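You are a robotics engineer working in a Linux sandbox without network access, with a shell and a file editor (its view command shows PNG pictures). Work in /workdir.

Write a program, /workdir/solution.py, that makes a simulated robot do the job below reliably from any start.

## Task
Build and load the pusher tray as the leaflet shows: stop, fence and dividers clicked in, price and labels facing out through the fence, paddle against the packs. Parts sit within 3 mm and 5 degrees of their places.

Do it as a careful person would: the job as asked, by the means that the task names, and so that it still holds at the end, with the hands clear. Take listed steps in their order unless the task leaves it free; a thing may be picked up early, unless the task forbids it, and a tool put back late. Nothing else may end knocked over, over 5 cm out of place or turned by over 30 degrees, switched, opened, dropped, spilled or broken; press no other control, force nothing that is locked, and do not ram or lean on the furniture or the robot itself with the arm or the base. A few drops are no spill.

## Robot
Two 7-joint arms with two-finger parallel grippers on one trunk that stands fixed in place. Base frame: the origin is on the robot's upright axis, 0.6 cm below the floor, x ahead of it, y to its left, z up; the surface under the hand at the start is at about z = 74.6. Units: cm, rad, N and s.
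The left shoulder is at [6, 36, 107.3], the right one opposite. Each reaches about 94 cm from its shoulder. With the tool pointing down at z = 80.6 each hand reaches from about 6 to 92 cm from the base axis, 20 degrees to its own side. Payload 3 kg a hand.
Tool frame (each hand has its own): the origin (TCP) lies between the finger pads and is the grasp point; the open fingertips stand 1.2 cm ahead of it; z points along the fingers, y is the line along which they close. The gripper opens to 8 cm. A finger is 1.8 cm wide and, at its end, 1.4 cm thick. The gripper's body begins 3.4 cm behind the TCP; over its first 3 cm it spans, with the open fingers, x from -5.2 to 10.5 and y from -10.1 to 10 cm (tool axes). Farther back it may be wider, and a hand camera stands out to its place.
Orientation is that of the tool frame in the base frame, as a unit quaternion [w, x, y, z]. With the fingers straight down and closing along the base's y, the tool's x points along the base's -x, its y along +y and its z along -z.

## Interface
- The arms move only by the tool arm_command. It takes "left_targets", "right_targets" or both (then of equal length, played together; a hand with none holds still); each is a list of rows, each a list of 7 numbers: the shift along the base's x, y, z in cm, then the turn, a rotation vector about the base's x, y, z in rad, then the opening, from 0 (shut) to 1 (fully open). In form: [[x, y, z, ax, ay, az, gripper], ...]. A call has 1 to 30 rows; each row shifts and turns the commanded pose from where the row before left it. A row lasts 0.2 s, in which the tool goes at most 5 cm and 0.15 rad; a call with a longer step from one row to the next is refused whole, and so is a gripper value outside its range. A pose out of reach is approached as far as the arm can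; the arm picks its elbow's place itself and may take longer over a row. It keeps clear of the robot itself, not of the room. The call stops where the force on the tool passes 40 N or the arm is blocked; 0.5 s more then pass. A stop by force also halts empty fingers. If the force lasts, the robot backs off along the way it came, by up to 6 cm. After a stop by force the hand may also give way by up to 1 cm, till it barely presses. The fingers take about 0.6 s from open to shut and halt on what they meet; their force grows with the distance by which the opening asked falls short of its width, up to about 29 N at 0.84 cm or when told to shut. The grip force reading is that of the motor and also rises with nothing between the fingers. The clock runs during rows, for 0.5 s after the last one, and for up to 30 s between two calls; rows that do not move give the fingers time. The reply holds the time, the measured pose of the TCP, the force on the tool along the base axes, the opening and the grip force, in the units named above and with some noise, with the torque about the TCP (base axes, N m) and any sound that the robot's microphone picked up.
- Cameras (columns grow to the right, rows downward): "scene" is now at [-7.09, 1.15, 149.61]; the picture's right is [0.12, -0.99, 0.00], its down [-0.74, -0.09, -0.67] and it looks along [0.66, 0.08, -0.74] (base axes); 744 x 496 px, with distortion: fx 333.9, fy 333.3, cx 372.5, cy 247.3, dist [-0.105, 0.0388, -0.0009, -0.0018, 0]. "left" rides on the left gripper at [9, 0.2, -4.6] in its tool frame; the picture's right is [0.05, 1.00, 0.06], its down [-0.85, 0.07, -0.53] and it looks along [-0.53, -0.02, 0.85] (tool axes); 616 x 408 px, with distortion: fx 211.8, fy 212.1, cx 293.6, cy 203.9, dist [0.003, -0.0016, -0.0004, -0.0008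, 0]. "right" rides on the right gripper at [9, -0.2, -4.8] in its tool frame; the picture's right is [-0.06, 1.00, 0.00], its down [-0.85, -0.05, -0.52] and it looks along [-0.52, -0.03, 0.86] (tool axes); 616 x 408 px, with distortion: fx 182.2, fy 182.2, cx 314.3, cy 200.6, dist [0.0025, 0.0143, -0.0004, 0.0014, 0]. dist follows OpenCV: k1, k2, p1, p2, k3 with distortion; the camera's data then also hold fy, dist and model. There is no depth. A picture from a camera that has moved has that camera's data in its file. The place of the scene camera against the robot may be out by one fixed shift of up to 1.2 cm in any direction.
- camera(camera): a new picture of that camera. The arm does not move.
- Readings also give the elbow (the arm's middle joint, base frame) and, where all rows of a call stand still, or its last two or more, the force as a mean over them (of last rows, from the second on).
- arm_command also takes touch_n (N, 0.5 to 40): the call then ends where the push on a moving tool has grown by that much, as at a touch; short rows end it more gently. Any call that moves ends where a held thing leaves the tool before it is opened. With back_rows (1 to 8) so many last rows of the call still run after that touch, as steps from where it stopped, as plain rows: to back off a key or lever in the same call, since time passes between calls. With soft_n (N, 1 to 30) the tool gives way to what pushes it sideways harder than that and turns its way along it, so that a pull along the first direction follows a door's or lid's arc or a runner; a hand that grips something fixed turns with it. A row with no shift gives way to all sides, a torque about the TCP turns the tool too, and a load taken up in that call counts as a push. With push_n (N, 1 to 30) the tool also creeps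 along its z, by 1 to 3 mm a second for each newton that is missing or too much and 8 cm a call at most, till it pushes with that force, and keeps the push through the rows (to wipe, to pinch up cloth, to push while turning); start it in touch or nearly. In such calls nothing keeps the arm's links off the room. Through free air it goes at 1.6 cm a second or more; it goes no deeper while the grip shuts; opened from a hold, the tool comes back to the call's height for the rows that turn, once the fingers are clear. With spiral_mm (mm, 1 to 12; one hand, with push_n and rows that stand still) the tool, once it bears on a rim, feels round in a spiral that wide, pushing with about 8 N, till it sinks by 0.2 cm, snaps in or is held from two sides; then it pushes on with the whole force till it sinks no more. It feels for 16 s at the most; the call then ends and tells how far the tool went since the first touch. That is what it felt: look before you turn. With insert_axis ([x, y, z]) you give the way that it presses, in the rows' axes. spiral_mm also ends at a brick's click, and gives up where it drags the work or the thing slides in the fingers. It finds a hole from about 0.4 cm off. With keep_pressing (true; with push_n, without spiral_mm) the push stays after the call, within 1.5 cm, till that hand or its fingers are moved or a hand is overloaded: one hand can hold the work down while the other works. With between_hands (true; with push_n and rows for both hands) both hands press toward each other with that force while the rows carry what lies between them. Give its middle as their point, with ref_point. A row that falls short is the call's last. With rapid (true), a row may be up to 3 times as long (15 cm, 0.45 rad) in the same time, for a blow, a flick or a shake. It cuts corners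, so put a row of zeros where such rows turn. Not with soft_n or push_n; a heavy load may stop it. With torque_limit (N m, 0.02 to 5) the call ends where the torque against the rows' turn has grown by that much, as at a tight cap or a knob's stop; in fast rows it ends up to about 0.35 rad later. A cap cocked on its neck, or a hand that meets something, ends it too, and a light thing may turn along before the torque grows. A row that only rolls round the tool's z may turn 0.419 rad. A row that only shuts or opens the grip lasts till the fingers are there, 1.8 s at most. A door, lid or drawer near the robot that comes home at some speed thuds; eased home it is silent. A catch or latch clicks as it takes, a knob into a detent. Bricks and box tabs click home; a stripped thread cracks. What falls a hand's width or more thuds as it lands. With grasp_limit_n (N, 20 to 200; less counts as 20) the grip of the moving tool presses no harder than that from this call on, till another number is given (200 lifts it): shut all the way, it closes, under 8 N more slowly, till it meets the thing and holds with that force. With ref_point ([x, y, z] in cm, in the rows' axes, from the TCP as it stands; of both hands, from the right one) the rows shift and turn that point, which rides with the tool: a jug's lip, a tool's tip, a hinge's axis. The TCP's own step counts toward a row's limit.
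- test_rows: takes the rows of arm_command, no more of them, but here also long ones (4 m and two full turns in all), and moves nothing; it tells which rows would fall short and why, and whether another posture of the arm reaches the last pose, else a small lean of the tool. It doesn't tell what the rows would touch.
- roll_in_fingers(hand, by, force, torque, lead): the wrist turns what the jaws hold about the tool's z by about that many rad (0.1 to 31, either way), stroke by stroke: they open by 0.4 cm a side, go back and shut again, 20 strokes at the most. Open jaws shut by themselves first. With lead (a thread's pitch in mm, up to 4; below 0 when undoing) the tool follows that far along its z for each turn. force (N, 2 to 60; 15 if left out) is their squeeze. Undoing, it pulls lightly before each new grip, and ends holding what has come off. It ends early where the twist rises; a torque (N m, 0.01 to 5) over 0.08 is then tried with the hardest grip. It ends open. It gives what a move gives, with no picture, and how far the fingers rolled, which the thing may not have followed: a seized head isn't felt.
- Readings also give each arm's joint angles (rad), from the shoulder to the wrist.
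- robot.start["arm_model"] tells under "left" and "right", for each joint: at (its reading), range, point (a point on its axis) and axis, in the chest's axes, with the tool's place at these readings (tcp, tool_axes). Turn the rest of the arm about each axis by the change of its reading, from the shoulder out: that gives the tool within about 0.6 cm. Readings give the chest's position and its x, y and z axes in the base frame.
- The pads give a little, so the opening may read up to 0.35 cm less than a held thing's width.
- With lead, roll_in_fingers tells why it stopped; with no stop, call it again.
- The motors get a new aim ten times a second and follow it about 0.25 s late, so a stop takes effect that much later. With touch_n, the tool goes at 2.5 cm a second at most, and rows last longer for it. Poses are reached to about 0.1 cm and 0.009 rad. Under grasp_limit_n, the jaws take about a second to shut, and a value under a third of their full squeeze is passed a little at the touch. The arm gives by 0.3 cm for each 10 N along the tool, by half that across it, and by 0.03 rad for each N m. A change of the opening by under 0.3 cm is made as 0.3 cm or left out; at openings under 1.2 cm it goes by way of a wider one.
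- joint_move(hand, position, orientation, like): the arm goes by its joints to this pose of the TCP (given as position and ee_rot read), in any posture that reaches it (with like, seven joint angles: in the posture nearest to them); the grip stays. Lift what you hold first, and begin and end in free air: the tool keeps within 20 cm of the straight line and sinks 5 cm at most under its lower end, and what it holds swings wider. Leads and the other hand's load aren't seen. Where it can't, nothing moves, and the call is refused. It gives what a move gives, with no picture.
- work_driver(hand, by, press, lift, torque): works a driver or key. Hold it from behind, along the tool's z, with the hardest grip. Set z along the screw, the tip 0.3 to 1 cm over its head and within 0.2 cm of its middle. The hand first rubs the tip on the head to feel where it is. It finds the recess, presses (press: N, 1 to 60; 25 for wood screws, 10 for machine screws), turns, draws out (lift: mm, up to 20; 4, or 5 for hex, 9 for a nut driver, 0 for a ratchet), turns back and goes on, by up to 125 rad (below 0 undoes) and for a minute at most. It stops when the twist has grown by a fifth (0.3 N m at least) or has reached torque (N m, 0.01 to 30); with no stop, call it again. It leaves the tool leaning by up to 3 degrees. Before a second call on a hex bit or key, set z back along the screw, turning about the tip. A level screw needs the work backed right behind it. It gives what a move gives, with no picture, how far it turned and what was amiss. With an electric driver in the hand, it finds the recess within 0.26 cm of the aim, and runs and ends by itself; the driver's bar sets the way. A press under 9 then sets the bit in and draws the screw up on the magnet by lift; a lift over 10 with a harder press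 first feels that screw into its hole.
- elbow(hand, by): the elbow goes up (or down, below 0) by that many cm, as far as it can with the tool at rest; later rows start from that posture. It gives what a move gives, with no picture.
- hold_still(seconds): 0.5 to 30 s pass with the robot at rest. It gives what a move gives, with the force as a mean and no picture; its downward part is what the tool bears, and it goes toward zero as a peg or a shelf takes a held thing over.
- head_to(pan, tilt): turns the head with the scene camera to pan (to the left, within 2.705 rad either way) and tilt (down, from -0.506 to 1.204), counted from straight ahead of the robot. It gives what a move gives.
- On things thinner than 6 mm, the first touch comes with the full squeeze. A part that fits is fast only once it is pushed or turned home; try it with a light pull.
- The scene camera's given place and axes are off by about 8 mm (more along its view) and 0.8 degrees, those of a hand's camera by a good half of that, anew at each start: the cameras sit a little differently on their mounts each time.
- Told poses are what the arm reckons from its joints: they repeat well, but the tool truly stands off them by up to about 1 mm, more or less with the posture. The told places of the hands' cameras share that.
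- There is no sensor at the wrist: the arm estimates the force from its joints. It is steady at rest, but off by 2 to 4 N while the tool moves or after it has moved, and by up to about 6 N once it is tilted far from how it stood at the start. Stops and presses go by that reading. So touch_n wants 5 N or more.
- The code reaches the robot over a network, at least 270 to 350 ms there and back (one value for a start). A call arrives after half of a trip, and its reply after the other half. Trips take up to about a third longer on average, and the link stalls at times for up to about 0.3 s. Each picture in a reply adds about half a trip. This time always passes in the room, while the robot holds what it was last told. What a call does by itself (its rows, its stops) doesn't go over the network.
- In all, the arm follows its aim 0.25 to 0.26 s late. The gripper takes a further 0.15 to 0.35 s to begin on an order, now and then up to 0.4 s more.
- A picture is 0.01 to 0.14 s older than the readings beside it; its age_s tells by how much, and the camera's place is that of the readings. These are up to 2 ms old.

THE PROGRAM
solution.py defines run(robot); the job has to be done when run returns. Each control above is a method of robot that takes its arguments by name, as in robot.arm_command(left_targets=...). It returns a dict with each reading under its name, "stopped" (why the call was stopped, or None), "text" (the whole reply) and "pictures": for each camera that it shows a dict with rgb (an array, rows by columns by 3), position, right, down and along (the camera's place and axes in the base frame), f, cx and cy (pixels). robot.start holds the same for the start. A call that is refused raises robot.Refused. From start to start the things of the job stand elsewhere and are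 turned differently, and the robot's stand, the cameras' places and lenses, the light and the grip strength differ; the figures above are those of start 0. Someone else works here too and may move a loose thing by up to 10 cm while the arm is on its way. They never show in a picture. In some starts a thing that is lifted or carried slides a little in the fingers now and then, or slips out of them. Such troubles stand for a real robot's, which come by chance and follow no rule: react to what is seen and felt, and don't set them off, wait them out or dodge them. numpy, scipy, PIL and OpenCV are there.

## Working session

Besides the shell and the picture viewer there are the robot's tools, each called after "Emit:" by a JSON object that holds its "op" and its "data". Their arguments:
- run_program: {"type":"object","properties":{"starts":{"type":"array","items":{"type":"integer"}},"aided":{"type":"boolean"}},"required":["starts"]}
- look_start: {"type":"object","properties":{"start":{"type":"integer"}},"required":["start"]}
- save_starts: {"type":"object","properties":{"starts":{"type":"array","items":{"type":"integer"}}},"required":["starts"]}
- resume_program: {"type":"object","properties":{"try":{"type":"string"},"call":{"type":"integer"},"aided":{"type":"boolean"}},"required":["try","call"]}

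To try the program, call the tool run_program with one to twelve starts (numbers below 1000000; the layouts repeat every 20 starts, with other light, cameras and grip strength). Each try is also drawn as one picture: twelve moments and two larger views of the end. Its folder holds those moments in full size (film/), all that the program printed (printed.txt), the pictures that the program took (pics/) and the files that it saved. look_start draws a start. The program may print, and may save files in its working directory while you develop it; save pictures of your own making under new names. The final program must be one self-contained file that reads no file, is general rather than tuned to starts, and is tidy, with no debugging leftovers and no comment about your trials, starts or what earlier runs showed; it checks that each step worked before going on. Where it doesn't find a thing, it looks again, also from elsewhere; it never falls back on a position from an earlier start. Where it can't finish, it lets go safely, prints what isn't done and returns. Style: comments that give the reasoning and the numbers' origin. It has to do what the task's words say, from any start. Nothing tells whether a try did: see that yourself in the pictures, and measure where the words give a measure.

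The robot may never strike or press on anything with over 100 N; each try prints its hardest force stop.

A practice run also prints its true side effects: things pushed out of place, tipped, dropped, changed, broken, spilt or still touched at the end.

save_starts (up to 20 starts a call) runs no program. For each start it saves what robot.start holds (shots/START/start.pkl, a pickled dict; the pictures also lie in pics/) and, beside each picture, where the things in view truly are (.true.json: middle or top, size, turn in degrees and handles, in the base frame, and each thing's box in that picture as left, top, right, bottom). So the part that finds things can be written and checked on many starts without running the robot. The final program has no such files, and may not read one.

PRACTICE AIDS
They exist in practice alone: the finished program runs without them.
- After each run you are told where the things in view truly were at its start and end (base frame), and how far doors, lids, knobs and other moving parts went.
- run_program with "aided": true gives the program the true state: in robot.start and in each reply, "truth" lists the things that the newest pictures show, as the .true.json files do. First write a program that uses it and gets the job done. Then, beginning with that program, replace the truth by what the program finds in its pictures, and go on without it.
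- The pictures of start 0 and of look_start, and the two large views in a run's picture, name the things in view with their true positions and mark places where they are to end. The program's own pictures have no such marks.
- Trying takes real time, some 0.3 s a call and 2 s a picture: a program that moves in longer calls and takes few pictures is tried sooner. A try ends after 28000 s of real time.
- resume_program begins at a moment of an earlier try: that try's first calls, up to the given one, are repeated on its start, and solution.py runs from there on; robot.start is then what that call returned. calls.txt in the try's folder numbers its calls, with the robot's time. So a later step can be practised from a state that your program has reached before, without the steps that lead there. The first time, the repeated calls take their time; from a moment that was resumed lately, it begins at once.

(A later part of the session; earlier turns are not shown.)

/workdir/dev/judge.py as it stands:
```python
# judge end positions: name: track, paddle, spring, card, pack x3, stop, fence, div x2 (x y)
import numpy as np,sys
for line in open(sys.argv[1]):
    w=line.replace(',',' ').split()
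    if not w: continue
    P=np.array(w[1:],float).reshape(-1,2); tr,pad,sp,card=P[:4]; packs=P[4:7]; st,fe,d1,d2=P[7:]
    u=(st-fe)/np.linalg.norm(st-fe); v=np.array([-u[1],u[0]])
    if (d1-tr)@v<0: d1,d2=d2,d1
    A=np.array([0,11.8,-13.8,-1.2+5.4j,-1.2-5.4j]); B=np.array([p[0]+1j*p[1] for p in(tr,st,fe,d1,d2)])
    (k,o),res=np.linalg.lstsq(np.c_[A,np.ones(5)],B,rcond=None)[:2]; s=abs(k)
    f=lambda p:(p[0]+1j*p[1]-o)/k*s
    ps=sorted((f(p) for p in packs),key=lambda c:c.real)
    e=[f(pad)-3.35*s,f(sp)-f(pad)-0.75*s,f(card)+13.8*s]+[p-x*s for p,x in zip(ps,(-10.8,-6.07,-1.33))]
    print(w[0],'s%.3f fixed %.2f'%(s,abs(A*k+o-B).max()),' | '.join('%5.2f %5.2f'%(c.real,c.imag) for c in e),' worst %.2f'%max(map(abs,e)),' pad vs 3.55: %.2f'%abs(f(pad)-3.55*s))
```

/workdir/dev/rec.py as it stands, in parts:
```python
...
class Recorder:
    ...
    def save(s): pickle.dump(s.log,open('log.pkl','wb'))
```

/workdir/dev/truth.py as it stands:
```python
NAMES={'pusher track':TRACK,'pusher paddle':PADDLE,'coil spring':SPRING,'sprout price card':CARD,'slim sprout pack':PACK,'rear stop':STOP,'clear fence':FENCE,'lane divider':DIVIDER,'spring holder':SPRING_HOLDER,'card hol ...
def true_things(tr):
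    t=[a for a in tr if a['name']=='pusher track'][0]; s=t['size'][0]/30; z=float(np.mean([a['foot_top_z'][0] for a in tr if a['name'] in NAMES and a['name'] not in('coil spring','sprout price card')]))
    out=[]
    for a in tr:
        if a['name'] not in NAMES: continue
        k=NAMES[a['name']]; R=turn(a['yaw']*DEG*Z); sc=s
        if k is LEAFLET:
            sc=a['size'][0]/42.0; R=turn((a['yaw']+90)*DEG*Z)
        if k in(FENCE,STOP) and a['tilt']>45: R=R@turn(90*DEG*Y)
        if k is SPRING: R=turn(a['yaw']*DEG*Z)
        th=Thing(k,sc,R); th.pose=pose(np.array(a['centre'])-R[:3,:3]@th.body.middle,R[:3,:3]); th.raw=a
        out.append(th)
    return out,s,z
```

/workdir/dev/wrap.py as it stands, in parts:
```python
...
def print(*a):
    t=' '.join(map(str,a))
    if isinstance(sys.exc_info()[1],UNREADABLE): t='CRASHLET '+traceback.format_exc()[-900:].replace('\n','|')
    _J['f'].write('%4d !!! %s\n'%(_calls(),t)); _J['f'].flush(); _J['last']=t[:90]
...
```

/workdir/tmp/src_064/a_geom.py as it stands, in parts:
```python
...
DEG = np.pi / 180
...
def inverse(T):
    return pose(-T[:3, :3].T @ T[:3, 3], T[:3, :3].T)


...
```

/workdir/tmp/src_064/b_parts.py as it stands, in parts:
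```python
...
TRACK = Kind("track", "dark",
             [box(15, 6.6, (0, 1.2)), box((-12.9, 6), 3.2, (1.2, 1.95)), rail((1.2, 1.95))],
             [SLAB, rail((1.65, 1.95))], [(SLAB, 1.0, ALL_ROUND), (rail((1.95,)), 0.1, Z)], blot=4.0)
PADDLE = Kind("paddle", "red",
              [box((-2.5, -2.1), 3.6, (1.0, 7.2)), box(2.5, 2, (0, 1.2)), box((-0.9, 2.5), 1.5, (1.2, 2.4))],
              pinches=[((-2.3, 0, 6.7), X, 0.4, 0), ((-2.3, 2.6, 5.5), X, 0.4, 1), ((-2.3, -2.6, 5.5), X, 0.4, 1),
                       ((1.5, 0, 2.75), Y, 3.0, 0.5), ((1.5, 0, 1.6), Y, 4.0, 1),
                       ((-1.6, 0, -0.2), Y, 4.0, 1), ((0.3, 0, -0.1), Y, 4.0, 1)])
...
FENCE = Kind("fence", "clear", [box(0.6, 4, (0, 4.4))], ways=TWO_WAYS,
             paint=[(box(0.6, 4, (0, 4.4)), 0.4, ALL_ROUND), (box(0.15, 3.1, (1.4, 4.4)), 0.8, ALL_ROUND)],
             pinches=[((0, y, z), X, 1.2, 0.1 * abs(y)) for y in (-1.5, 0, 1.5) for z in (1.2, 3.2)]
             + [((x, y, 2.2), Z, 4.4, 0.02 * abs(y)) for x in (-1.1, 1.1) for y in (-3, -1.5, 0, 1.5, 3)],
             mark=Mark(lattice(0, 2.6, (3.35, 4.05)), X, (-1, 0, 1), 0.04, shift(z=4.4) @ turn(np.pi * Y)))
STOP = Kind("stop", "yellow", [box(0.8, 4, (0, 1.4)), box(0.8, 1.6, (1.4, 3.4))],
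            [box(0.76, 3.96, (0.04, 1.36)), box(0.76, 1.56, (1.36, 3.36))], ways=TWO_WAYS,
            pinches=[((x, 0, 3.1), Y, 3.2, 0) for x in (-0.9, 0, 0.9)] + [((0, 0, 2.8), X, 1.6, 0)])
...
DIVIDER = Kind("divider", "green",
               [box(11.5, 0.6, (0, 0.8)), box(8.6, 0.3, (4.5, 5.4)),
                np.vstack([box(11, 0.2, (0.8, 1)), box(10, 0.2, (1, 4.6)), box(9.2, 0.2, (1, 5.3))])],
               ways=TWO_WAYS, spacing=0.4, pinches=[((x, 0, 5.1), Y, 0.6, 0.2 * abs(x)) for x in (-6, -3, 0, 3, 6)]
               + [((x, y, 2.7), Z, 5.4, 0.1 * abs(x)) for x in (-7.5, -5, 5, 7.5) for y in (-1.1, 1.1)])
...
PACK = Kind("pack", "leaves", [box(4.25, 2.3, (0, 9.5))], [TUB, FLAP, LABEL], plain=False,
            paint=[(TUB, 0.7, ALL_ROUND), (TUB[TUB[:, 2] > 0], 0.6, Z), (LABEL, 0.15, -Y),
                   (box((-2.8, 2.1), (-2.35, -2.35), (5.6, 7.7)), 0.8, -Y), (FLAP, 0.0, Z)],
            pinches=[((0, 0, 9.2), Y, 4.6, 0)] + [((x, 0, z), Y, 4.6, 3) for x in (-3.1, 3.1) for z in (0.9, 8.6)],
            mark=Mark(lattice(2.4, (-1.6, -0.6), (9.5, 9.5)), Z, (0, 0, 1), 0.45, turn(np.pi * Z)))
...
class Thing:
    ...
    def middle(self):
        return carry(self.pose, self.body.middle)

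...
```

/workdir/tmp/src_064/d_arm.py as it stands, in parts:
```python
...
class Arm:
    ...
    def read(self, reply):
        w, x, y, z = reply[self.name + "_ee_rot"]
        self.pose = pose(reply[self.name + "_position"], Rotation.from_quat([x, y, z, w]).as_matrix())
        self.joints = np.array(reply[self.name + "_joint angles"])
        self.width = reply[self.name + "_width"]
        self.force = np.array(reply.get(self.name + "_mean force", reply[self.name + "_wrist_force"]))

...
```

```bash
cd /workdir; cat > tmp/e064.txt <<'E'
500 60.5,-0.1 60.9,-3.4 61.0,-4.1 58.7,13.4 60.4,1.3 59.1,10.5 59.6,5.7 62.0,-11.6 58.7,13.3 55.1,0.4 65.6,1.8
501 44.3,-5.3 44.8,-8.6 44.9,-9.3 42.1,8.0 42.6,5.1 44.1,-4.0 43.3,0.5 46.1,-16.7 42.2,8.0 38.9,-5.0 49.3,-3.3
502 56.0,-15.5 55.0,-18.7 54.8,-19.4 60.3,-2.7 56.5,-14.2 59.4,-5.4 57.9,-9.9 52.4,-26.5 60.2,-2.7 51.4,-12.8 61.4,-16.1
503 73.0,-3.7 72.3,-0.2 72.2,0.6 75.9,-18.2 75.1,-15.1 73.3,-5.2 74.2,-10.0 70.5,8.6 75.9,-18.2 78.9,-3.9 67.6,-6.1
504 57.1,-1.3 55.7,-4.7 55.4,-5.3 63.0,12.3 57.6,0.1 61.6,9.5 59.6,4.6 52.1,-13.0 63.0,12.3 52.3,2.2 62.9,-2.5
505 66.4,-9.5 67.4,-12.8 67.5,-13.6 62.7,4.0 66.0,-8.2 63.4,1.1 64.8,-3.6 69.6,-21.1 62.7,4.0 60.8,-9.8 71.4,-6.9
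506 56.0,1.4 56.6,-2.1 56.7,-2.8 53.5,16.0 54.1,12.8 55.7,2.9 55.0,7.8 58.0,-11.0 53.6,16.0 50.1,1.8 61.5,3.6
507 48.0,-9.1 47.8,-12.6 47.8,-13.3 48.7,5.0 48.7,2.1 47.8,-7.6 48.2,-2.9 47.3,-21.3 48.8,5.1 42.5,-7.6 53.6,-8.2
508 51.5,3.7 51.3,0.6 51.3,-0.1 52.1,16.6 51.6,5.2 51.8,13.9 51.8,9.5 51.1,-7.3 52.0,16.6 46.5,5.0 56.6,4.6
509 55.8,5.3 56.4,8.9 56.6,9.7 53.2,-9.1 55.5,3.9 54.5,-0.9 53.7,-6.0 58.0,17.6 53.1,-9.0 61.2,3.1 49.9,5.1
E
python dev/judge.py tmp/e064.txt; cmp solution.py runs/064_start500/solution.py && echo same
```

```text
500 s0.981 fixed 0.03  0.04 -0.03 | -0.03  0.01 | -0.07 -0.00 | -0.09  0.01 |  0.09 -0.12 | -0.09  0.09  worst 0.15  pad vs 3.55: 0.16
501 s0.977 fixed 0.03  0.06 -0.02 | -0.03 -0.01 | -0.01 -0.08 |  0.00 -0.04 |  0.04 -0.07 | -0.02  0.01  worst 0.08  pad vs 3.55: 0.14
502 s0.978 fixed 0.05  0.04  0.02 | -0.01  0.03 | -0.04  0.07 | -0.13  0.06 | -0.01  0.04 | -0.12  0.05  worst 0.14  pad vs 3.55: 0.15
503 s1.068 fixed 0.04  0.03 -0.01 |  0.00 -0.06 | -0.02 -0.01 | -0.02  0.17 |  0.11  0.05 | -0.07 -0.01  worst 0.17  pad vs 3.55: 0.18
504 s1.076 fixed 0.07  0.05  0.05 | -0.14 -0.04 | -0.01 -0.00 | -0.11 -0.17 |  0.10 -0.06 | -0.08 -0.11  worst 0.20  pad vs 3.55: 0.17
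505 s1.017 fixed 0.03  0.01  0.08 |  0.04 -0.12 |  0.01 -0.00 | -0.06 -0.10 |  0.03  0.01 | -0.03 -0.05  worst 0.12  pad vs 3.55: 0.21
506 s1.069 fixed 0.03  0.00  0.04 | -0.09 -0.01 | -0.03 -0.13 |  0.02 -0.05 |  0.04  0.04 | -0.07 -0.05  worst 0.13  pad vs 3.55: 0.21
507 s1.032 fixed 0.03  0.02  0.01 | -0.08  0.04 |  0.10 -0.09 | -0.10  0.08 |  0.04 -0.14 | -0.14 -0.27  worst 0.31  pad vs 3.55: 0.19
508 s0.934 fixed 0.03 -0.03 -0.09 | -0.00  0.03 | -0.02  0.10 | -0.11 -0.10 | -0.14  0.07 | -0.26  0.03  worst 0.26  pad vs 3.55: 0.23
509 s1.057 fixed 0.06  0.08  0.02 |  0.03 -0.05 | -0.07 -0.08 | -0.10 -0.01 |  0.06  0.12 | -0.05  0.00  worst 0.14  pad vs 3.55: 0.13
same
```

View /workdir/runs/064_start505/film.png

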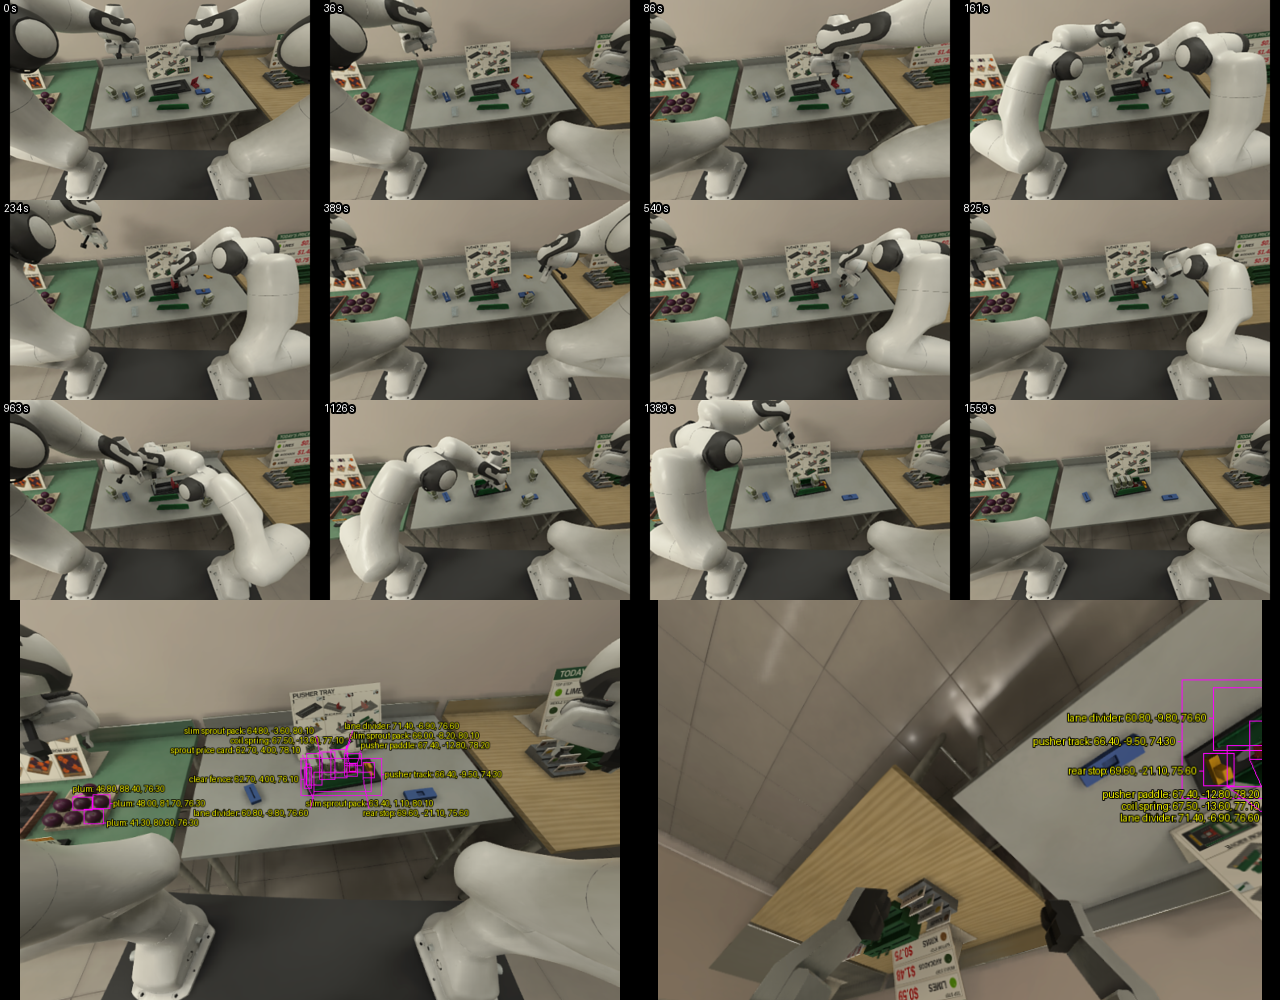

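```bash
cd /workdir && cat > dev/packs2.py <<'E'
# lateral pack offsets: true and measured after placing, true and measured at the end
exec(open('/workdir/dev/lib.py').read())
rows=[]
for d in sorted(glob.glob('/workdir/runs/04[0-2]_*')+glob.glob('/workdir/runs/056_*')):
    try: log=pickle.load(open(d+'/log.pkl','rb')); S=pickle.load(open(d+'/states.pkl','rb'))
    except Exception: continue
    cu=[s for s in S if s[2]=='STEP close_up']; fin=[s for s in S if s[2]=='STEP finish']
    if not cu or not any(s[2]=='STEP inspect' for s in S): continue
    def true(n):
        last={}
        for _,kw,r in log[:n]:
            by={}
            for a in r.get('truth') or []: by.setdefault(a['name'],[]).append(a)
            last.update({k:v for k,v in by.items() if len(v)>=len(last.get(k,[]))})
        th=true_things([a for v in last.values() for a in v])[0]; g=lambda k:[t.middle[0]+1j*t.middle[1] for t in th if t.kind is k]
        tr,st,fe=g(TRACK)[0],g(STOP)[0],g(FENCE)[0]; ds=sorted(g(DIVIDER),key=lambda c:-((c-tr)/(st-fe)).imag)
        k,o=np.linalg.lstsq(np.c_[[0,11.8,-13.8,-1.2+5.4j,-1.2-5.4j],np.ones(5)],np.array([tr,st,fe,*ds]),rcond=None)[0]
        return [c.imag for c in sorted([(p-o)/k*abs(k) for p in g(PACK)+g(PADDLE)],key=lambda c:c.real)]
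    def meas(s):
        T=s[4]['things']; P=[inverse(T[0][2])@p for k,sc,p,b in T if k in('pack','paddle')]
        P.sort(key=lambda p:p[0,3]); return [p[1,3] for p in P]+[np.arctan2(P[3][1,0],P[3][0,0])/DEG]
    rows.append(true(cu[0][0])+meas(cu[0])+true(len(log))+meas(fin[0]))
A=np.array(rows); np.save('/workdir/tmp/lat.npy',A); t0,m0,t1,m1=A[:,:4],A[:,4:8],A[:,9:13],A[:,13:17]
rms=lambda a:np.sqrt((a**2).mean(0)).round(3).tolist()
print(len(A),'true placed',rms(t0),'meas placed',rms(m0),'diff',rms(t0-m0)); print('true end',rms(t1),'meas end',rms(m1),'diff',rms(t1-m1)); print('drift',rms(t1-t0))
D=t1-t0
print('corr drift3 with paddle drift, paddle y0 true, meas, yaw0',[np.corrcoef(D[:,2],x)[0,1].round(2) for x in(D[:,3],t0[:,3],m0[:,3],A[:,8])])
print('corr end with meas placed',[np.corrcoef(t1[:,i],m0[:,i])[0,1].round(2) for i in range(3)])
print('corr err across packs',np.corrcoef(t0.T).round(2)[:3].tolist())
for i in np.argsort(-abs(t1[:,:3]).max(1))[:7]: print(t0[i],m0[i],t1[i],m1[i])
E
OMP_NUM_THREADS=1 python dev/packs2.py
```

```text
39 true placed [0.092, 0.069, 0.083, 0.057] meas placed [0.094, 0.089, 0.09, 0.045] diff [0.064, 0.068, 0.066, 0.039]
true end [0.091, 0.082, 0.1, 0.043] meas end [0.103, 0.078, 0.1, 0.053] diff [0.069, 0.06, 0.081, 0.044]
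drift [0.015, 0.05, 0.08, 0.06]
corr drift3 with paddle drift, paddle y0 true, meas, yaw0 [np.float64(0.27), np.float64(-0.3), np.float64(-0.4), np.float64(-0.22)]
corr end with meas placed [np.float64(0.77), np.float64(0.56), np.float64(0.54)]
corr err across packs [[1.0, -0.02, -0.01, 0.15], [-0.02, 1.0, 0.07, 0.01], [-0.01, 0.07, 1.0, -0.16]]
[-0.06 -0.06 -0.15  0.05] [-0.08 -0.07 -0.15  0.05] [-0.06 -0.06 -0.27  0.04] [ 0.02 -0.05 -0.11  0.1 ]
[ 0.05 -0.02  0.19 -0.04] [ 0.01 -0.06  0.09 -0.1 ] [0.05 0.04 0.27 0.07] [0.05 0.02 0.23 0.02]
[-0.07  0.12  0.02 -0.12] [-0.09  0.15 -0.05 -0.08] [-0.07  0.19  0.15  0.01] [-0.07  0.2   0.16  0.02]
[ 0.1  -0.13 -0.07  0.07] [ 0.05 -0.21 -0.17  0.1 ] [ 0.1  -0.18 -0.08  0.04] [ 0.08 -0.07  0.04  0.07]
[-0.08 -0.01 -0.02 -0.03] [-0.14  0.1   0.07 -0.04] [-0.08 -0.02 -0.17  0.02] [-0.14  0.08 -0.1   0.  ]
[-0.02 -0.04 -0.01 -0.02] [-0.02  0.07  0.13 -0.04] [-0.02 -0.01  0.16 -0.02] [-0.05  0.04  0.15 -0.03]
[ 0.16  0.02 -0.09  0.06] [ 0.12  0.   -0.08  0.01] [ 0.16 -0.08 -0.08  0.07] [ 0.13  0.02 -0.01  0.01]
```

```bash
cd /workdir && cmp solution.py runs/064_start500/solution.py && echo same && wc -l solution.py && grep -n -i -E "truth|open\(|pickle|debug|start [0-9]|trial" solution.py | head
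```

```text
same
2519 solution.py
```

Emit:
{"op": "run_program", "data": {"starts": [510,511,512,513,514,515,516,517,518,519]}}

```text
start 510: the program ran to its end; ended at 1175 s after 634 calls; force stops 0; side effects: none; picture: runs/065_start510/film.png
truly, at the start (base frame, cm): pusher track middle [64.5, 7.7, 75.4], turned -86.0 degrees; pusher paddle middle [77.0, 27.0, 77.9], turned 5.0 degrees; coil spring middle [63.4, -25.2, 76.4], turned 84.0 degrees; sprout price card middle [62.9, 33.8, 77.4], turned -137.0 degrees; slim sprout pack middle [73.0, -17.0, 79.0], turned -135.0 degrees; slim sprout pack middle [55.7, 45.7, 79.0], turned -133.0 degrees; slim sprout pack middle [54.8, -19.0, 79.0], turned -65.0 degrees; rear stop middle [74.1, -36.8, 75.3], turned -112.0 degrees; clear fence middle [46.6, 23.4, 75.1], turned 100.0 degrees; lane divider middle [50.2, -2.9, 77.1], turned -97.0 degrees; lane divider middle [54.7, 3.0, 77.1], turned -89.0 degrees; spring holder middle [63.4, -25.2, 75.3], turned -96.0 degrees; card holder middle [63.0, 33.7, 75.3], turned -137.0 degrees
truly, at the end (base frame, cm): pusher track middle [64.5, 7.9, 75.4], turned -86.0 degrees; pusher paddle middle [64.7, 4.6, 79.1], turned -86.0 degrees; coil spring middle [64.8, 3.9, 78.1], turned 94.0 degrees; sprout price card middle [63.6, 20.9, 79.0], turned -176.0 degrees; slim sprout pack middle [63.7, 18.2, 80.9], turned -176.0 degrees; slim sprout pack middle [64.1, 13.5, 80.9], turned -176.0 degrees; slim sprout pack middle [64.2, 9.2, 80.9], turned -176.0 degrees; rear stop middle [65.3, -3.4, 76.7], turned 94.0 degrees; clear fence middle [63.6, 21.0, 77.2], turned 94.0 degrees; lane divider middle [59.3, 8.6, 77.7], turned -86.0 degrees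; lane divider middle [69.5, 9.4, 77.7], turned -86.0 degrees
The tray is built and loaded.

start 511: the program ran to its end; ended at 1231 s after 653 calls; force stops 0; side effects: none; picture: runs/065_start511/film.png
truly, at the start (base frame, cm): pusher track middle [64.2, -1.2, 74.5], turned -101.0 degrees; pusher paddle middle [36.1, -26.1, 77.2], turned -13.0 degrees; coil spring middle [48.1, -29.2, 75.6], turned 83.0 degrees; sprout price card middle [60.6, -26.5, 76.7], turned 109.0 degrees; slim sprout pack middle [80.8, 18.7, 78.4], turned -140.0 degrees; slim sprout pack middle [54.5, 27.8, 78.4], turned 115.0 degrees; slim sprout pack middle [71.9, 27.4, 78.4], turned -111.0 degrees; rear stop middle [59.3, -41.2, 74.3], turned -169.0 degrees; clear fence middle [51.2, 10.1, 74.1], turned -13.0 degrees; lane divider middle [41.0, 3.9, 76.3], turned -98.0 degrees; lane divider middle [45.7, -11.3, 76.3], turned -105.0 degrees; card holder middle [60.7, -26.4, 74.3], turned 109.0 degrees; spring holder middle [48.1, -29.2, 74.3], turned -94.0 degrees; leaflet middle [88.0, -14.5, 85.9], turned -111.0 degrees
truly, at the end (base frame, cm): pusher track middle [64.2, -0.9, 74.5], turned -101.0 degrees; pusher paddle middle [63.6, -4.4, 78.5], turned -101.0 degrees; coil spring middle [63.5, -5.2, 77.4], turned 79.0 degrees; sprout price card middle [66.9, 13.2, 78.4], turned 169.0 degrees; slim sprout pack middle [66.4, 10.3, 80.5], turned 169.0 degrees; slim sprout pack middle [64.6, 0.5, 80.5], turned 169.0 degrees; slim sprout pack middle [65.4, 5.2, 80.5], turned 169.0 degrees; rear stop middle [61.9, -13.0, 75.9], turned -101.0 degrees; clear fence middle [66.9, 13.2, 76.4], turned 79.0 degrees; lane divider middle [59.0, 1.4, 76.9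], turned -101.0 degrees; lane divider middle [70.0, -0.7, 76.9], turned -101.0 degrees
The tray is built and loaded.

start 512: the program ran to its end; ended at 1188 s after 610 calls; force stops 0; side effects: none; picture: runs/065_start512/film.png
truly, at the start (base frame, cm): pusher track middle [54.5, -18.4, 75.7], turned -91.0 degrees; pusher paddle middle [59.2, -43.0, 78.3], turned -164.0 degrees; coil spring middle [47.5, -44.7, 76.7], turned 80.0 degrees; sprout price card middle [83.2, 9.3, 77.8], turned 171.0 degrees; slim sprout pack middle [59.7, 3.1, 79.4], turned 95.0 degrees; slim sprout pack middle [39.6, -33.7, 79.4], turned 82.0 degrees; slim sprout pack middle [59.4, 16.1, 79.4], turned 125.0 degrees; rear stop middle [41.6, 11.1, 75.5], turned -160.0 degrees; clear fence middle [54.6, -55.8, 75.3], turned -158.0 degrees; lane divider middle [36.3, -11.7, 77.4], turned -87.0 degrees; lane divider middle [40.1, -9.5, 77.4], turned -84.0 degrees; spring holder middle [47.5, -44.7, 75.5], turned -100.0 degrees; card holder middle [83.2, 9.2, 75.5], turned 171.0 degrees
truly, at the end (base frame, cm): pusher track middle [54.5, -18.3, 75.7], turned -91.0 degrees; pusher paddle middle [54.5, -21.6, 79.4], turned -91.0 degrees; coil spring middle [54.4, -22.3, 78.5], turned -91.0 degrees; sprout price card middle [54.8, -4.7, 79.4], turned 179.0 degrees; slim sprout pack middle [54.7, -7.5, 81.3], turned 179.0 degrees; slim sprout pack middle [54.4, -16.9, 81.3], turned 179.0 degrees; slim sprout pack middle [54.5, -12.4, 81.3], turned 179.0 degrees; rear stop middle [54.3, -29.9, 77.0], turned -91.0 degrees; clear fence middle [54.7, -4.7, 77.5], turned 89.0 degrees; lane divider middle [49.2, -17.0, 78.0], turned -91.0 degrees; lane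 divider middle [59.9, -17.2, 78.0], turned -91.0 degrees; spring holder middle [47.5, -44.7, 75.5], turned -100.0 degrees
The tray is built and loaded.

start 513: the program ran to its end; ended at 1457 s after 731 calls; force stops 0; side effects: none; picture: runs/065_start513/film.png
truly, at the start (base frame, cm): pusher track middle [51.9, -7.4, 74.9], turned -71.0 degrees; pusher paddle middle [60.7, 29.2, 77.4], turned -15.0 degrees; coil spring middle [44.5, -32.1, 75.8], turned 70.0 degrees; sprout price card middle [64.9, 20.6, 76.9], turned 26.0 degrees; slim sprout pack middle [34.9, -38.0, 78.4], turned -91.0 degrees; slim sprout pack middle [54.4, 13.8, 78.4], turned -53.0 degrees; slim sprout pack middle [63.8, -39.3, 78.4], turned -97.0 degrees; rear stop middle [43.8, 21.9, 74.7], turned -109.0 degrees; clear fence middle [41.5, -45.5, 74.5], turned 84.0 degrees; lane divider middle [33.0, -3.8, 76.5], turned -95.0 degrees; lane divider middle [38.9, -13.8, 76.5], turned -81.0 degrees; spring holder middle [44.5, -32.1, 74.7], turned -108.0 degrees; leaflet middle [80.5, -16.0, 86.7], turned -102.0 degrees; card holder middle [64.9, 20.7, 74.7], turned 26.0 degrees
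truly, at the end (base frame, cm): pusher track middle [51.8, -7.2, 74.9], turned -72.0 degrees; pusher paddle middle [52.8, -10.2, 78.5], turned -71.0 degrees; coil spring middle [53.0, -10.8, 77.5], turned 109.0 degrees; sprout price card middle [47.7, 5.2, 78.4], turned -162.0 degrees; slim sprout pack middle [49.9, -1.8, 80.3], turned -161.0 degrees; slim sprout pack middle [51.4, -5.9, 80.3], turned -161.0 degrees; slim sprout pack middle [48.5, 2.4, 80.3], turned -162.0 degrees; rear stop middle [55.3, -17.7, 76.1], turned -72.0 degrees; clear fence middle [47.7, 5.2, 76.6], turned -71.0 degrees; lane divider middle [46.6, -7.7, 77.1], turned -72.0 degrees; lane divider middle [56.2, -4.5, 77.1], turned -72.0 degrees; plum middle [51.6, 84.2, 77.0], turned -12.0 degrees; plum middle [58.4, 83.8, 77.0], turned 78.0 degrees
Trouble: the left arm has no clear way
Trouble: the paddle does not slide along the rail
The tray is built and loaded.

start 514: the program ran to its end; ended at 1241 s after 634 calls; force stops 0; side effects: none; picture: runs/065_start514/film.png
truly, at the start (base frame, cm): pusher track middle [60.6, 3.8, 75.7], turned -94.0 degrees; pusher paddle middle [66.4, 32.4, 78.4], turned -5.0 degrees; coil spring middle [51.7, -30.4, 76.7], turned 69.0 degrees; sprout price card middle [90.8, 24.9, 77.9], turned 69.0 degrees; slim sprout pack middle [39.9, -21.8, 79.6], turned -85.0 degrees; slim sprout pack middle [67.4, -26.7, 79.6], turned -31.0 degrees; slim sprout pack middle [59.9, 46.0, 79.6], turned -16.0 degrees; rear stop middle [51.2, 33.3, 75.5], turned -141.0 degrees; clear fence middle [58.7, -36.5, 75.3], turned -72.0 degrees; lane divider middle [44.1, 4.8, 77.5], turned -104.0 degrees; lane divider middle [48.3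, -1.7, 77.5], turned -98.0 degrees; spring holder middle [51.7, -30.4, 75.5], turned -111.0 degrees; card holder middle [90.9, 24.9, 75.5], turned 69.0 degrees; leaflet middle [87.1, -13.1, 88.2], turned -103.0 degrees
truly, at the end (base frame, cm): pusher track middle [60.6, 3.9, 75.7], turned -94.0 degrees; pusher paddle middle [60.4, 0.5, 79.7], turned -94.0 degrees; coil spring middle [60.4, -0.2, 78.6], turned -94.0 degrees; sprout price card middle [61.6, 18.2, 79.6], turned 176.0 degrees; slim sprout pack middle [60.7, 5.5, 81.6], turned 176.0 degrees; slim sprout pack middle [61.4, 15.2, 81.6], turned 176.0 degrees; slim sprout pack middle [61.1, 10.3, 81.6], turned 176.0 degrees; rear stop middle [59.8, -8.3, 77.1], turned -94.0 degrees; clear fence middle [61.7, 18.2, 77.6], turned -94.0 degrees; lane divider middle [55.1, 5.6, 78.1], turned -94.0 degrees; lane divider middle [66.3, 4.8, 78.1], turned -94.0 degrees
The tray is built and loaded.

start 515: the program ran to its end; ended at 1364 s after 682 calls; force stops 0; side effects: none; picture: runs/065_start515/film.png
truly, at the start (base frame, cm): pusher track middle [52.3, 8.5, 75.1], turned -82.0 degrees; pusher paddle middle [60.7, 31.5, 77.9], turned -137.0 degrees; coil spring middle [45.9, -20.4, 76.2], turned 94.0 degrees; sprout price card middle [35.5, -20.1, 77.4], turned -75.0 degrees; slim sprout pack middle [61.4, -19.2, 79.2], turned -105.0 degrees; slim sprout pack middle [35.2, 42.3, 79.2], turned -23.0 degrees; slim sprout pack middle [60.1, 49.3, 79.2], turned -78.0 degrees; rear stop middle [45.2, -35.0, 75.0], turned -54.0 degrees; clear fence middle [43.8, 29.2, 74.7], turned -55.0 degrees; lane divider middle [31.9, 6.4, 77.0], turned -72.0 degrees; lane divider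 middle [38.2, -0.2, 77.0], turned -88.0 degrees; spring holder middle [45.9, -20.4, 75.0], turned -86.0 degrees; card holder middle [35.4, -20.1, 75.0], turned -75.0 degrees; leaflet middle [75.6, 4.1, 88.2], turned -84.0 degrees
truly, at the end (base frame, cm): pusher track middle [52.3, 8.8, 75.1], turned -82.0 degrees; pusher paddle middle [52.8, 5.2, 79.2], turned -82.0 degrees; coil spring middle [52.8, 4.5, 78.1], turned 98.0 degrees; sprout price card middle [50.2, 23.3, 79.1], turned -172.0 degrees; slim sprout pack middle [50.6, 20.2, 81.2], turned -172.0 degrees; slim sprout pack middle [52.1, 10.3, 81.2], turned -172.0 degrees; slim sprout pack middle [51.5, 15.1, 81.2], turned -172.0 degrees; rear stop middle [54.1, -3.6, 76.6], turned -82.0 degrees; clear fence middle [50.2, 23.3, 77.1], turned -82.0 degrees; lane divider middle [46.4, 9.2, 77.6], turned -82.0 degrees; lane divider middle [57.8, 10.9, 77.6], turned -82.0 degrees
Trouble: the divider has slipped out of the fingers
Trouble: the divider has slipped out of the fingers
The tray is built and loaded.

start 516: the program ran to its end; ended at 1656 s after 777 calls; force stops 0; side effects: none; picture: runs/065_start516/film.png
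truly, at the start (base frame, cm): pusher track middle [62.3, -0.7, 75.8], turned -63.0 degrees; pusher paddle middle [49.1, -31.1, 78.5], turned 31.0 degrees; coil spring middle [63.9, -35.9, 76.9], turned 94.0 degrees; sprout price card middle [61.5, 22.2, 78.0], turned -9.0 degrees; slim sprout pack middle [80.5, -24.7, 79.6], turned 18.0 degrees; slim sprout pack middle [52.3, 25.8, 79.6], turned -80.0 degrees; slim sprout pack middle [63.5, 45.8, 79.6], turned -139.0 degrees; rear stop middle [42.0, 23.6, 75.7], turned -57.0 degrees; clear fence middle [75.8, -35.6, 75.5], turned -37.0 degrees; lane divider middle [47.0, -13.4, 77.6], turned -90.0 degrees; lane divider middle [52.8, -7.4, 77.6], turned -76.0 degrees; spring holder middle [63.9, -35.9, 75.7], turned -86.0 degrees; card holder middle [61.5, 22.1, 75.7], turned -9.0 degrees; leaflet middle [85.4, 8.0, 88.6], turned -76.0 degrees
truly, at the end (base frame, cm): pusher track middle [62.3, -0.5, 75.8], turned -63.0 degrees; pusher paddle middle [63.9, -3.5, 79.7], turned -62.0 degrees; coil spring middle [64.2, -4.1, 78.7], turned -62.0 degrees; sprout price card middle [56.1, 11.7, 79.6], turned -153.0 degrees; slim sprout pack middle [57.3, 9.1, 81.5], turned -153.0 degrees; slim sprout pack middle [61.6, 0.7, 81.5], turned -152.0 degrees; slim sprout pack middle [59.5, 4.7, 81.5], turned -152.0 degrees; rear stop middle [67.6, -10.9, 77.2], turned -63.0 degrees; clear fence middle [56.0, 11.7, 77.7], turned 117.0 degrees; lane divider middle [57.0, -1.9, 78.2], turned -63.0 degrees; lane divider middle [66.5, 3.0, 78.2], turned 117.0 degrees; plum middle [34.0, 84.1, 77.9], turned 5.0 degrees; plum middle [40.6, 85.8, 77.9], turned 96.0 degrees; plum middle [39.0, 92.4, 77.9], turned -101.0 degrees
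Trouble: stopped in row 4 (right hand): the held thing left the tool; the commanded pose is now the measured one
Trouble: stopped (right hand): the held thing left the tool; the commanded pose is now the measured one
Trouble: the price card has slipped out of the fingers
Trouble: stopped in row 1 (left hand): the held thing left the tool; the commanded pose is now the measured one
Trouble: there is no way to take the pack to its place as it lies
The tray is built and loaded.

start 517: the program ran to its end; ended at 1504 s after 786 calls; force stops 0; side effects: none; picture: runs/065_start517/film.png
truly, at the start (base frame, cm): pusher track middle [73.2, -13.0, 75.1], turned 76.0 degrees; pusher paddle middle [86.7, 16.7, 77.6], turned -80.0 degrees; coil spring middle [59.2, -35.1, 76.0], turned 48.0 degrees; sprout price card middle [50.3, -30.5, 77.1], turned -79.0 degrees; slim sprout pack middle [65.9, -42.2, 78.7], turned -143.0 degrees; slim sprout pack middle [72.6, 12.3, 78.7], turned -96.0 degrees; slim sprout pack middle [78.2, 35.2, 78.7], turned 133.0 degrees; rear stop middle [53.5, -57.7, 74.9], turned -96.0 degrees; clear fence middle [61.5, 9.0, 74.7], turned -21.0 degrees; lane divider middle [52.7, -11.6, 76.7], turned -93.0 degrees; lane divider middle [59.2, -10.4, 76.7], turned -83.0 degrees; card holder middle [50.1, -30.5, 74.9], turned -79.0 degrees; spring holder middle [59.2, -35.1, 74.9], turned -132.0 degrees
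truly, at the end (base frame, cm): pusher track middle [73.2, -13.3, 75.1], turned 76.0 degrees; pusher paddle middle [74.0, -10.1, 78.7], turned 76.0 degrees; coil spring middle [74.2, -9.4, 77.8], turned 76.0 degrees; sprout price card middle [70.0, -26.1, 78.7], turned -14.0 degrees; slim sprout pack middle [72.7, -14.6, 80.6], turned -15.0 degrees; slim sprout pack middle [70.7, -23.4, 80.6], turned -14.0 degrees; slim sprout pack middle [71.8, -18.9, 80.6], turned -15.0 degrees; rear stop middle [75.9, -2.3, 76.4], turned 76.0 degrees; clear fence middle [70.0, -26.1, 76.8], turned -104.0 degrees; lane divider middle [77.9, -15.7, 77.3], turned -104.0 degrees; lane divider middle [67.9, -13.1, 77.3], turned -104.0 degrees
Trouble: stopped in row 4 (left hand): the held thing left the tool; the commanded pose is now the measured one
Trouble: stopped in row 3 (right hand): the held thing left the tool; the commanded pose is now the measured one
Trouble: the pack is not in its seat
The tray is built and loaded.

start 518: the program ran to its end; ended at 1795 s after 919 calls; force stops 1, the hardest at 62 N; side effects: none; picture: runs/065_start518/film.png
truly, at the start (base frame, cm): pusher track middle [76.4, -10.8, 75.7], turned 79.0 degrees; pusher paddle middle [72.6, -30.1, 78.3], turned -110.0 degrees; coil spring middle [59.7, -36.6, 76.7], turned -132.0 degrees; sprout price card middle [80.8, 20.6, 77.8], turned -34.0 degrees; slim sprout pack middle [53.5, -30.1, 79.5], turned -104.0 degrees; slim sprout pack middle [70.8, 9.1, 79.5], turned 16.0 degrees; slim sprout pack middle [78.6, 32.6, 79.5], turned 0.0 degrees; rear stop middle [68.8, 23.9, 75.5], turned 115.0 degrees; clear fence middle [70.6, -42.9, 75.3], turned 62.0 degrees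; lane divider middle [65.5, -8.6, 77.4], turned -110.0 degrees; lane divider middle [53.9, -4.1, 77.4], turned -113.0 degrees; spring holder middle [59.7, -36.6, 75.5], turned -129.0 degrees
truly, at the end (base frame, cm): pusher track middle [76.5, -11.0, 75.7], turned 78.0 degrees; pusher paddle middle [77.1, -7.7, 79.5], turned 80.0 degrees; coil spring middle [77.3, -7.0, 78.5], turned -100.0 degrees; sprout price card middle [73.7, -24.6, 79.5], turned -11.0 degrees; slim sprout pack middle [74.4, -21.7, 81.5], turned -12.0 degrees; slim sprout pack middle [75.3, -16.9, 81.5], turned -10.0 degrees; slim sprout pack middle [76.2, -12.4, 81.5], turned -10.0 degrees; rear stop middle [78.8, 0.6, 77.1], turned 78.0 degrees; clear fence middle [73.6, -24.6, 77.6], turned 79.0 degrees; lane divider middle [70.9, -11.1, 78.1], turned -102.0 degrees; lane divider middle [81.5, -13.3, 78.1], turned -102.0 degrees
Trouble: the price card is not in its seat
Trouble: the paddle does not slide along the rail
The tray is built and loaded.

start 519: the program ran to its end; ended at 1311 s after 671 calls; force stops 0; side effects: none; picture: runs/065_start519/film.png
truly, at the start (base frame, cm): pusher track middle [62.3, -7.4, 75.0], turned -84.0 degrees; pusher paddle middle [63.3, -40.8, 77.8], turned 99.0 degrees; coil spring middle [48.3, -33.2, 76.1], turned 106.0 degrees; sprout price card middle [54.2, 26.2, 77.2], turned -94.0 degrees; slim sprout pack middle [70.4, 15.3, 79.0], turned -103.0 degrees; slim sprout pack middle [58.5, 16.4, 79.0], turned -3.0 degrees; slim sprout pack middle [40.2, -28.2, 79.0], turned -88.0 degrees; rear stop middle [43.0, 17.2, 74.8], turned 123.0 degrees; clear fence middle [40.0, -43.9, 74.6], turned 79.0 degrees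; lane divider middle [36.3, -7.9, 76.8], turned -91.0 degrees; lane divider middle [47.9, -10.9, 76.8], turned -86.0 degrees; spring holder middle [48.3, -33.2, 74.8], turned -74.0 degrees; card holder middle [54.0, 26.2, 74.8], turned -94.0 degrees; leaflet middle [84.0, -14.6, 87.3], turned -92.0 degrees
truly, at the end (base frame, cm): pusher track middle [62.2, -7.3, 75.0], turned -83.0 degrees; pusher paddle middle [62.7, -10.8, 79.0], turned -83.0 degrees; coil spring middle [62.8, -11.5, 78.0], turned 97.0 degrees; sprout price card middle [60.5, 7.1, 79.0], turned -173.0 degrees; slim sprout pack middle [60.9, 4.2, 81.0], turned -173.0 degrees; slim sprout pack middle [62.0, -5.8, 81.0], turned -173.0 degrees; slim sprout pack middle [61.5, -1.0, 81.0], turned -173.0 degrees; rear stop middle [63.6, -19.6, 76.4], turned -83.0 degrees; clear fence middle [60.6, 7.2, 77.0], turned -83.0 degrees; lane divider middle [56.4, -6.7, 77.5], turned -83.0 degrees; lane divider middle [67.7, -5.4, 77.5], turned -83.0 degrees; plum middle [54.9, 85.4, 77.0], turned -12.0 degrees
Trouble: the spring does not go into its seat
The tray is built and loaded.
```

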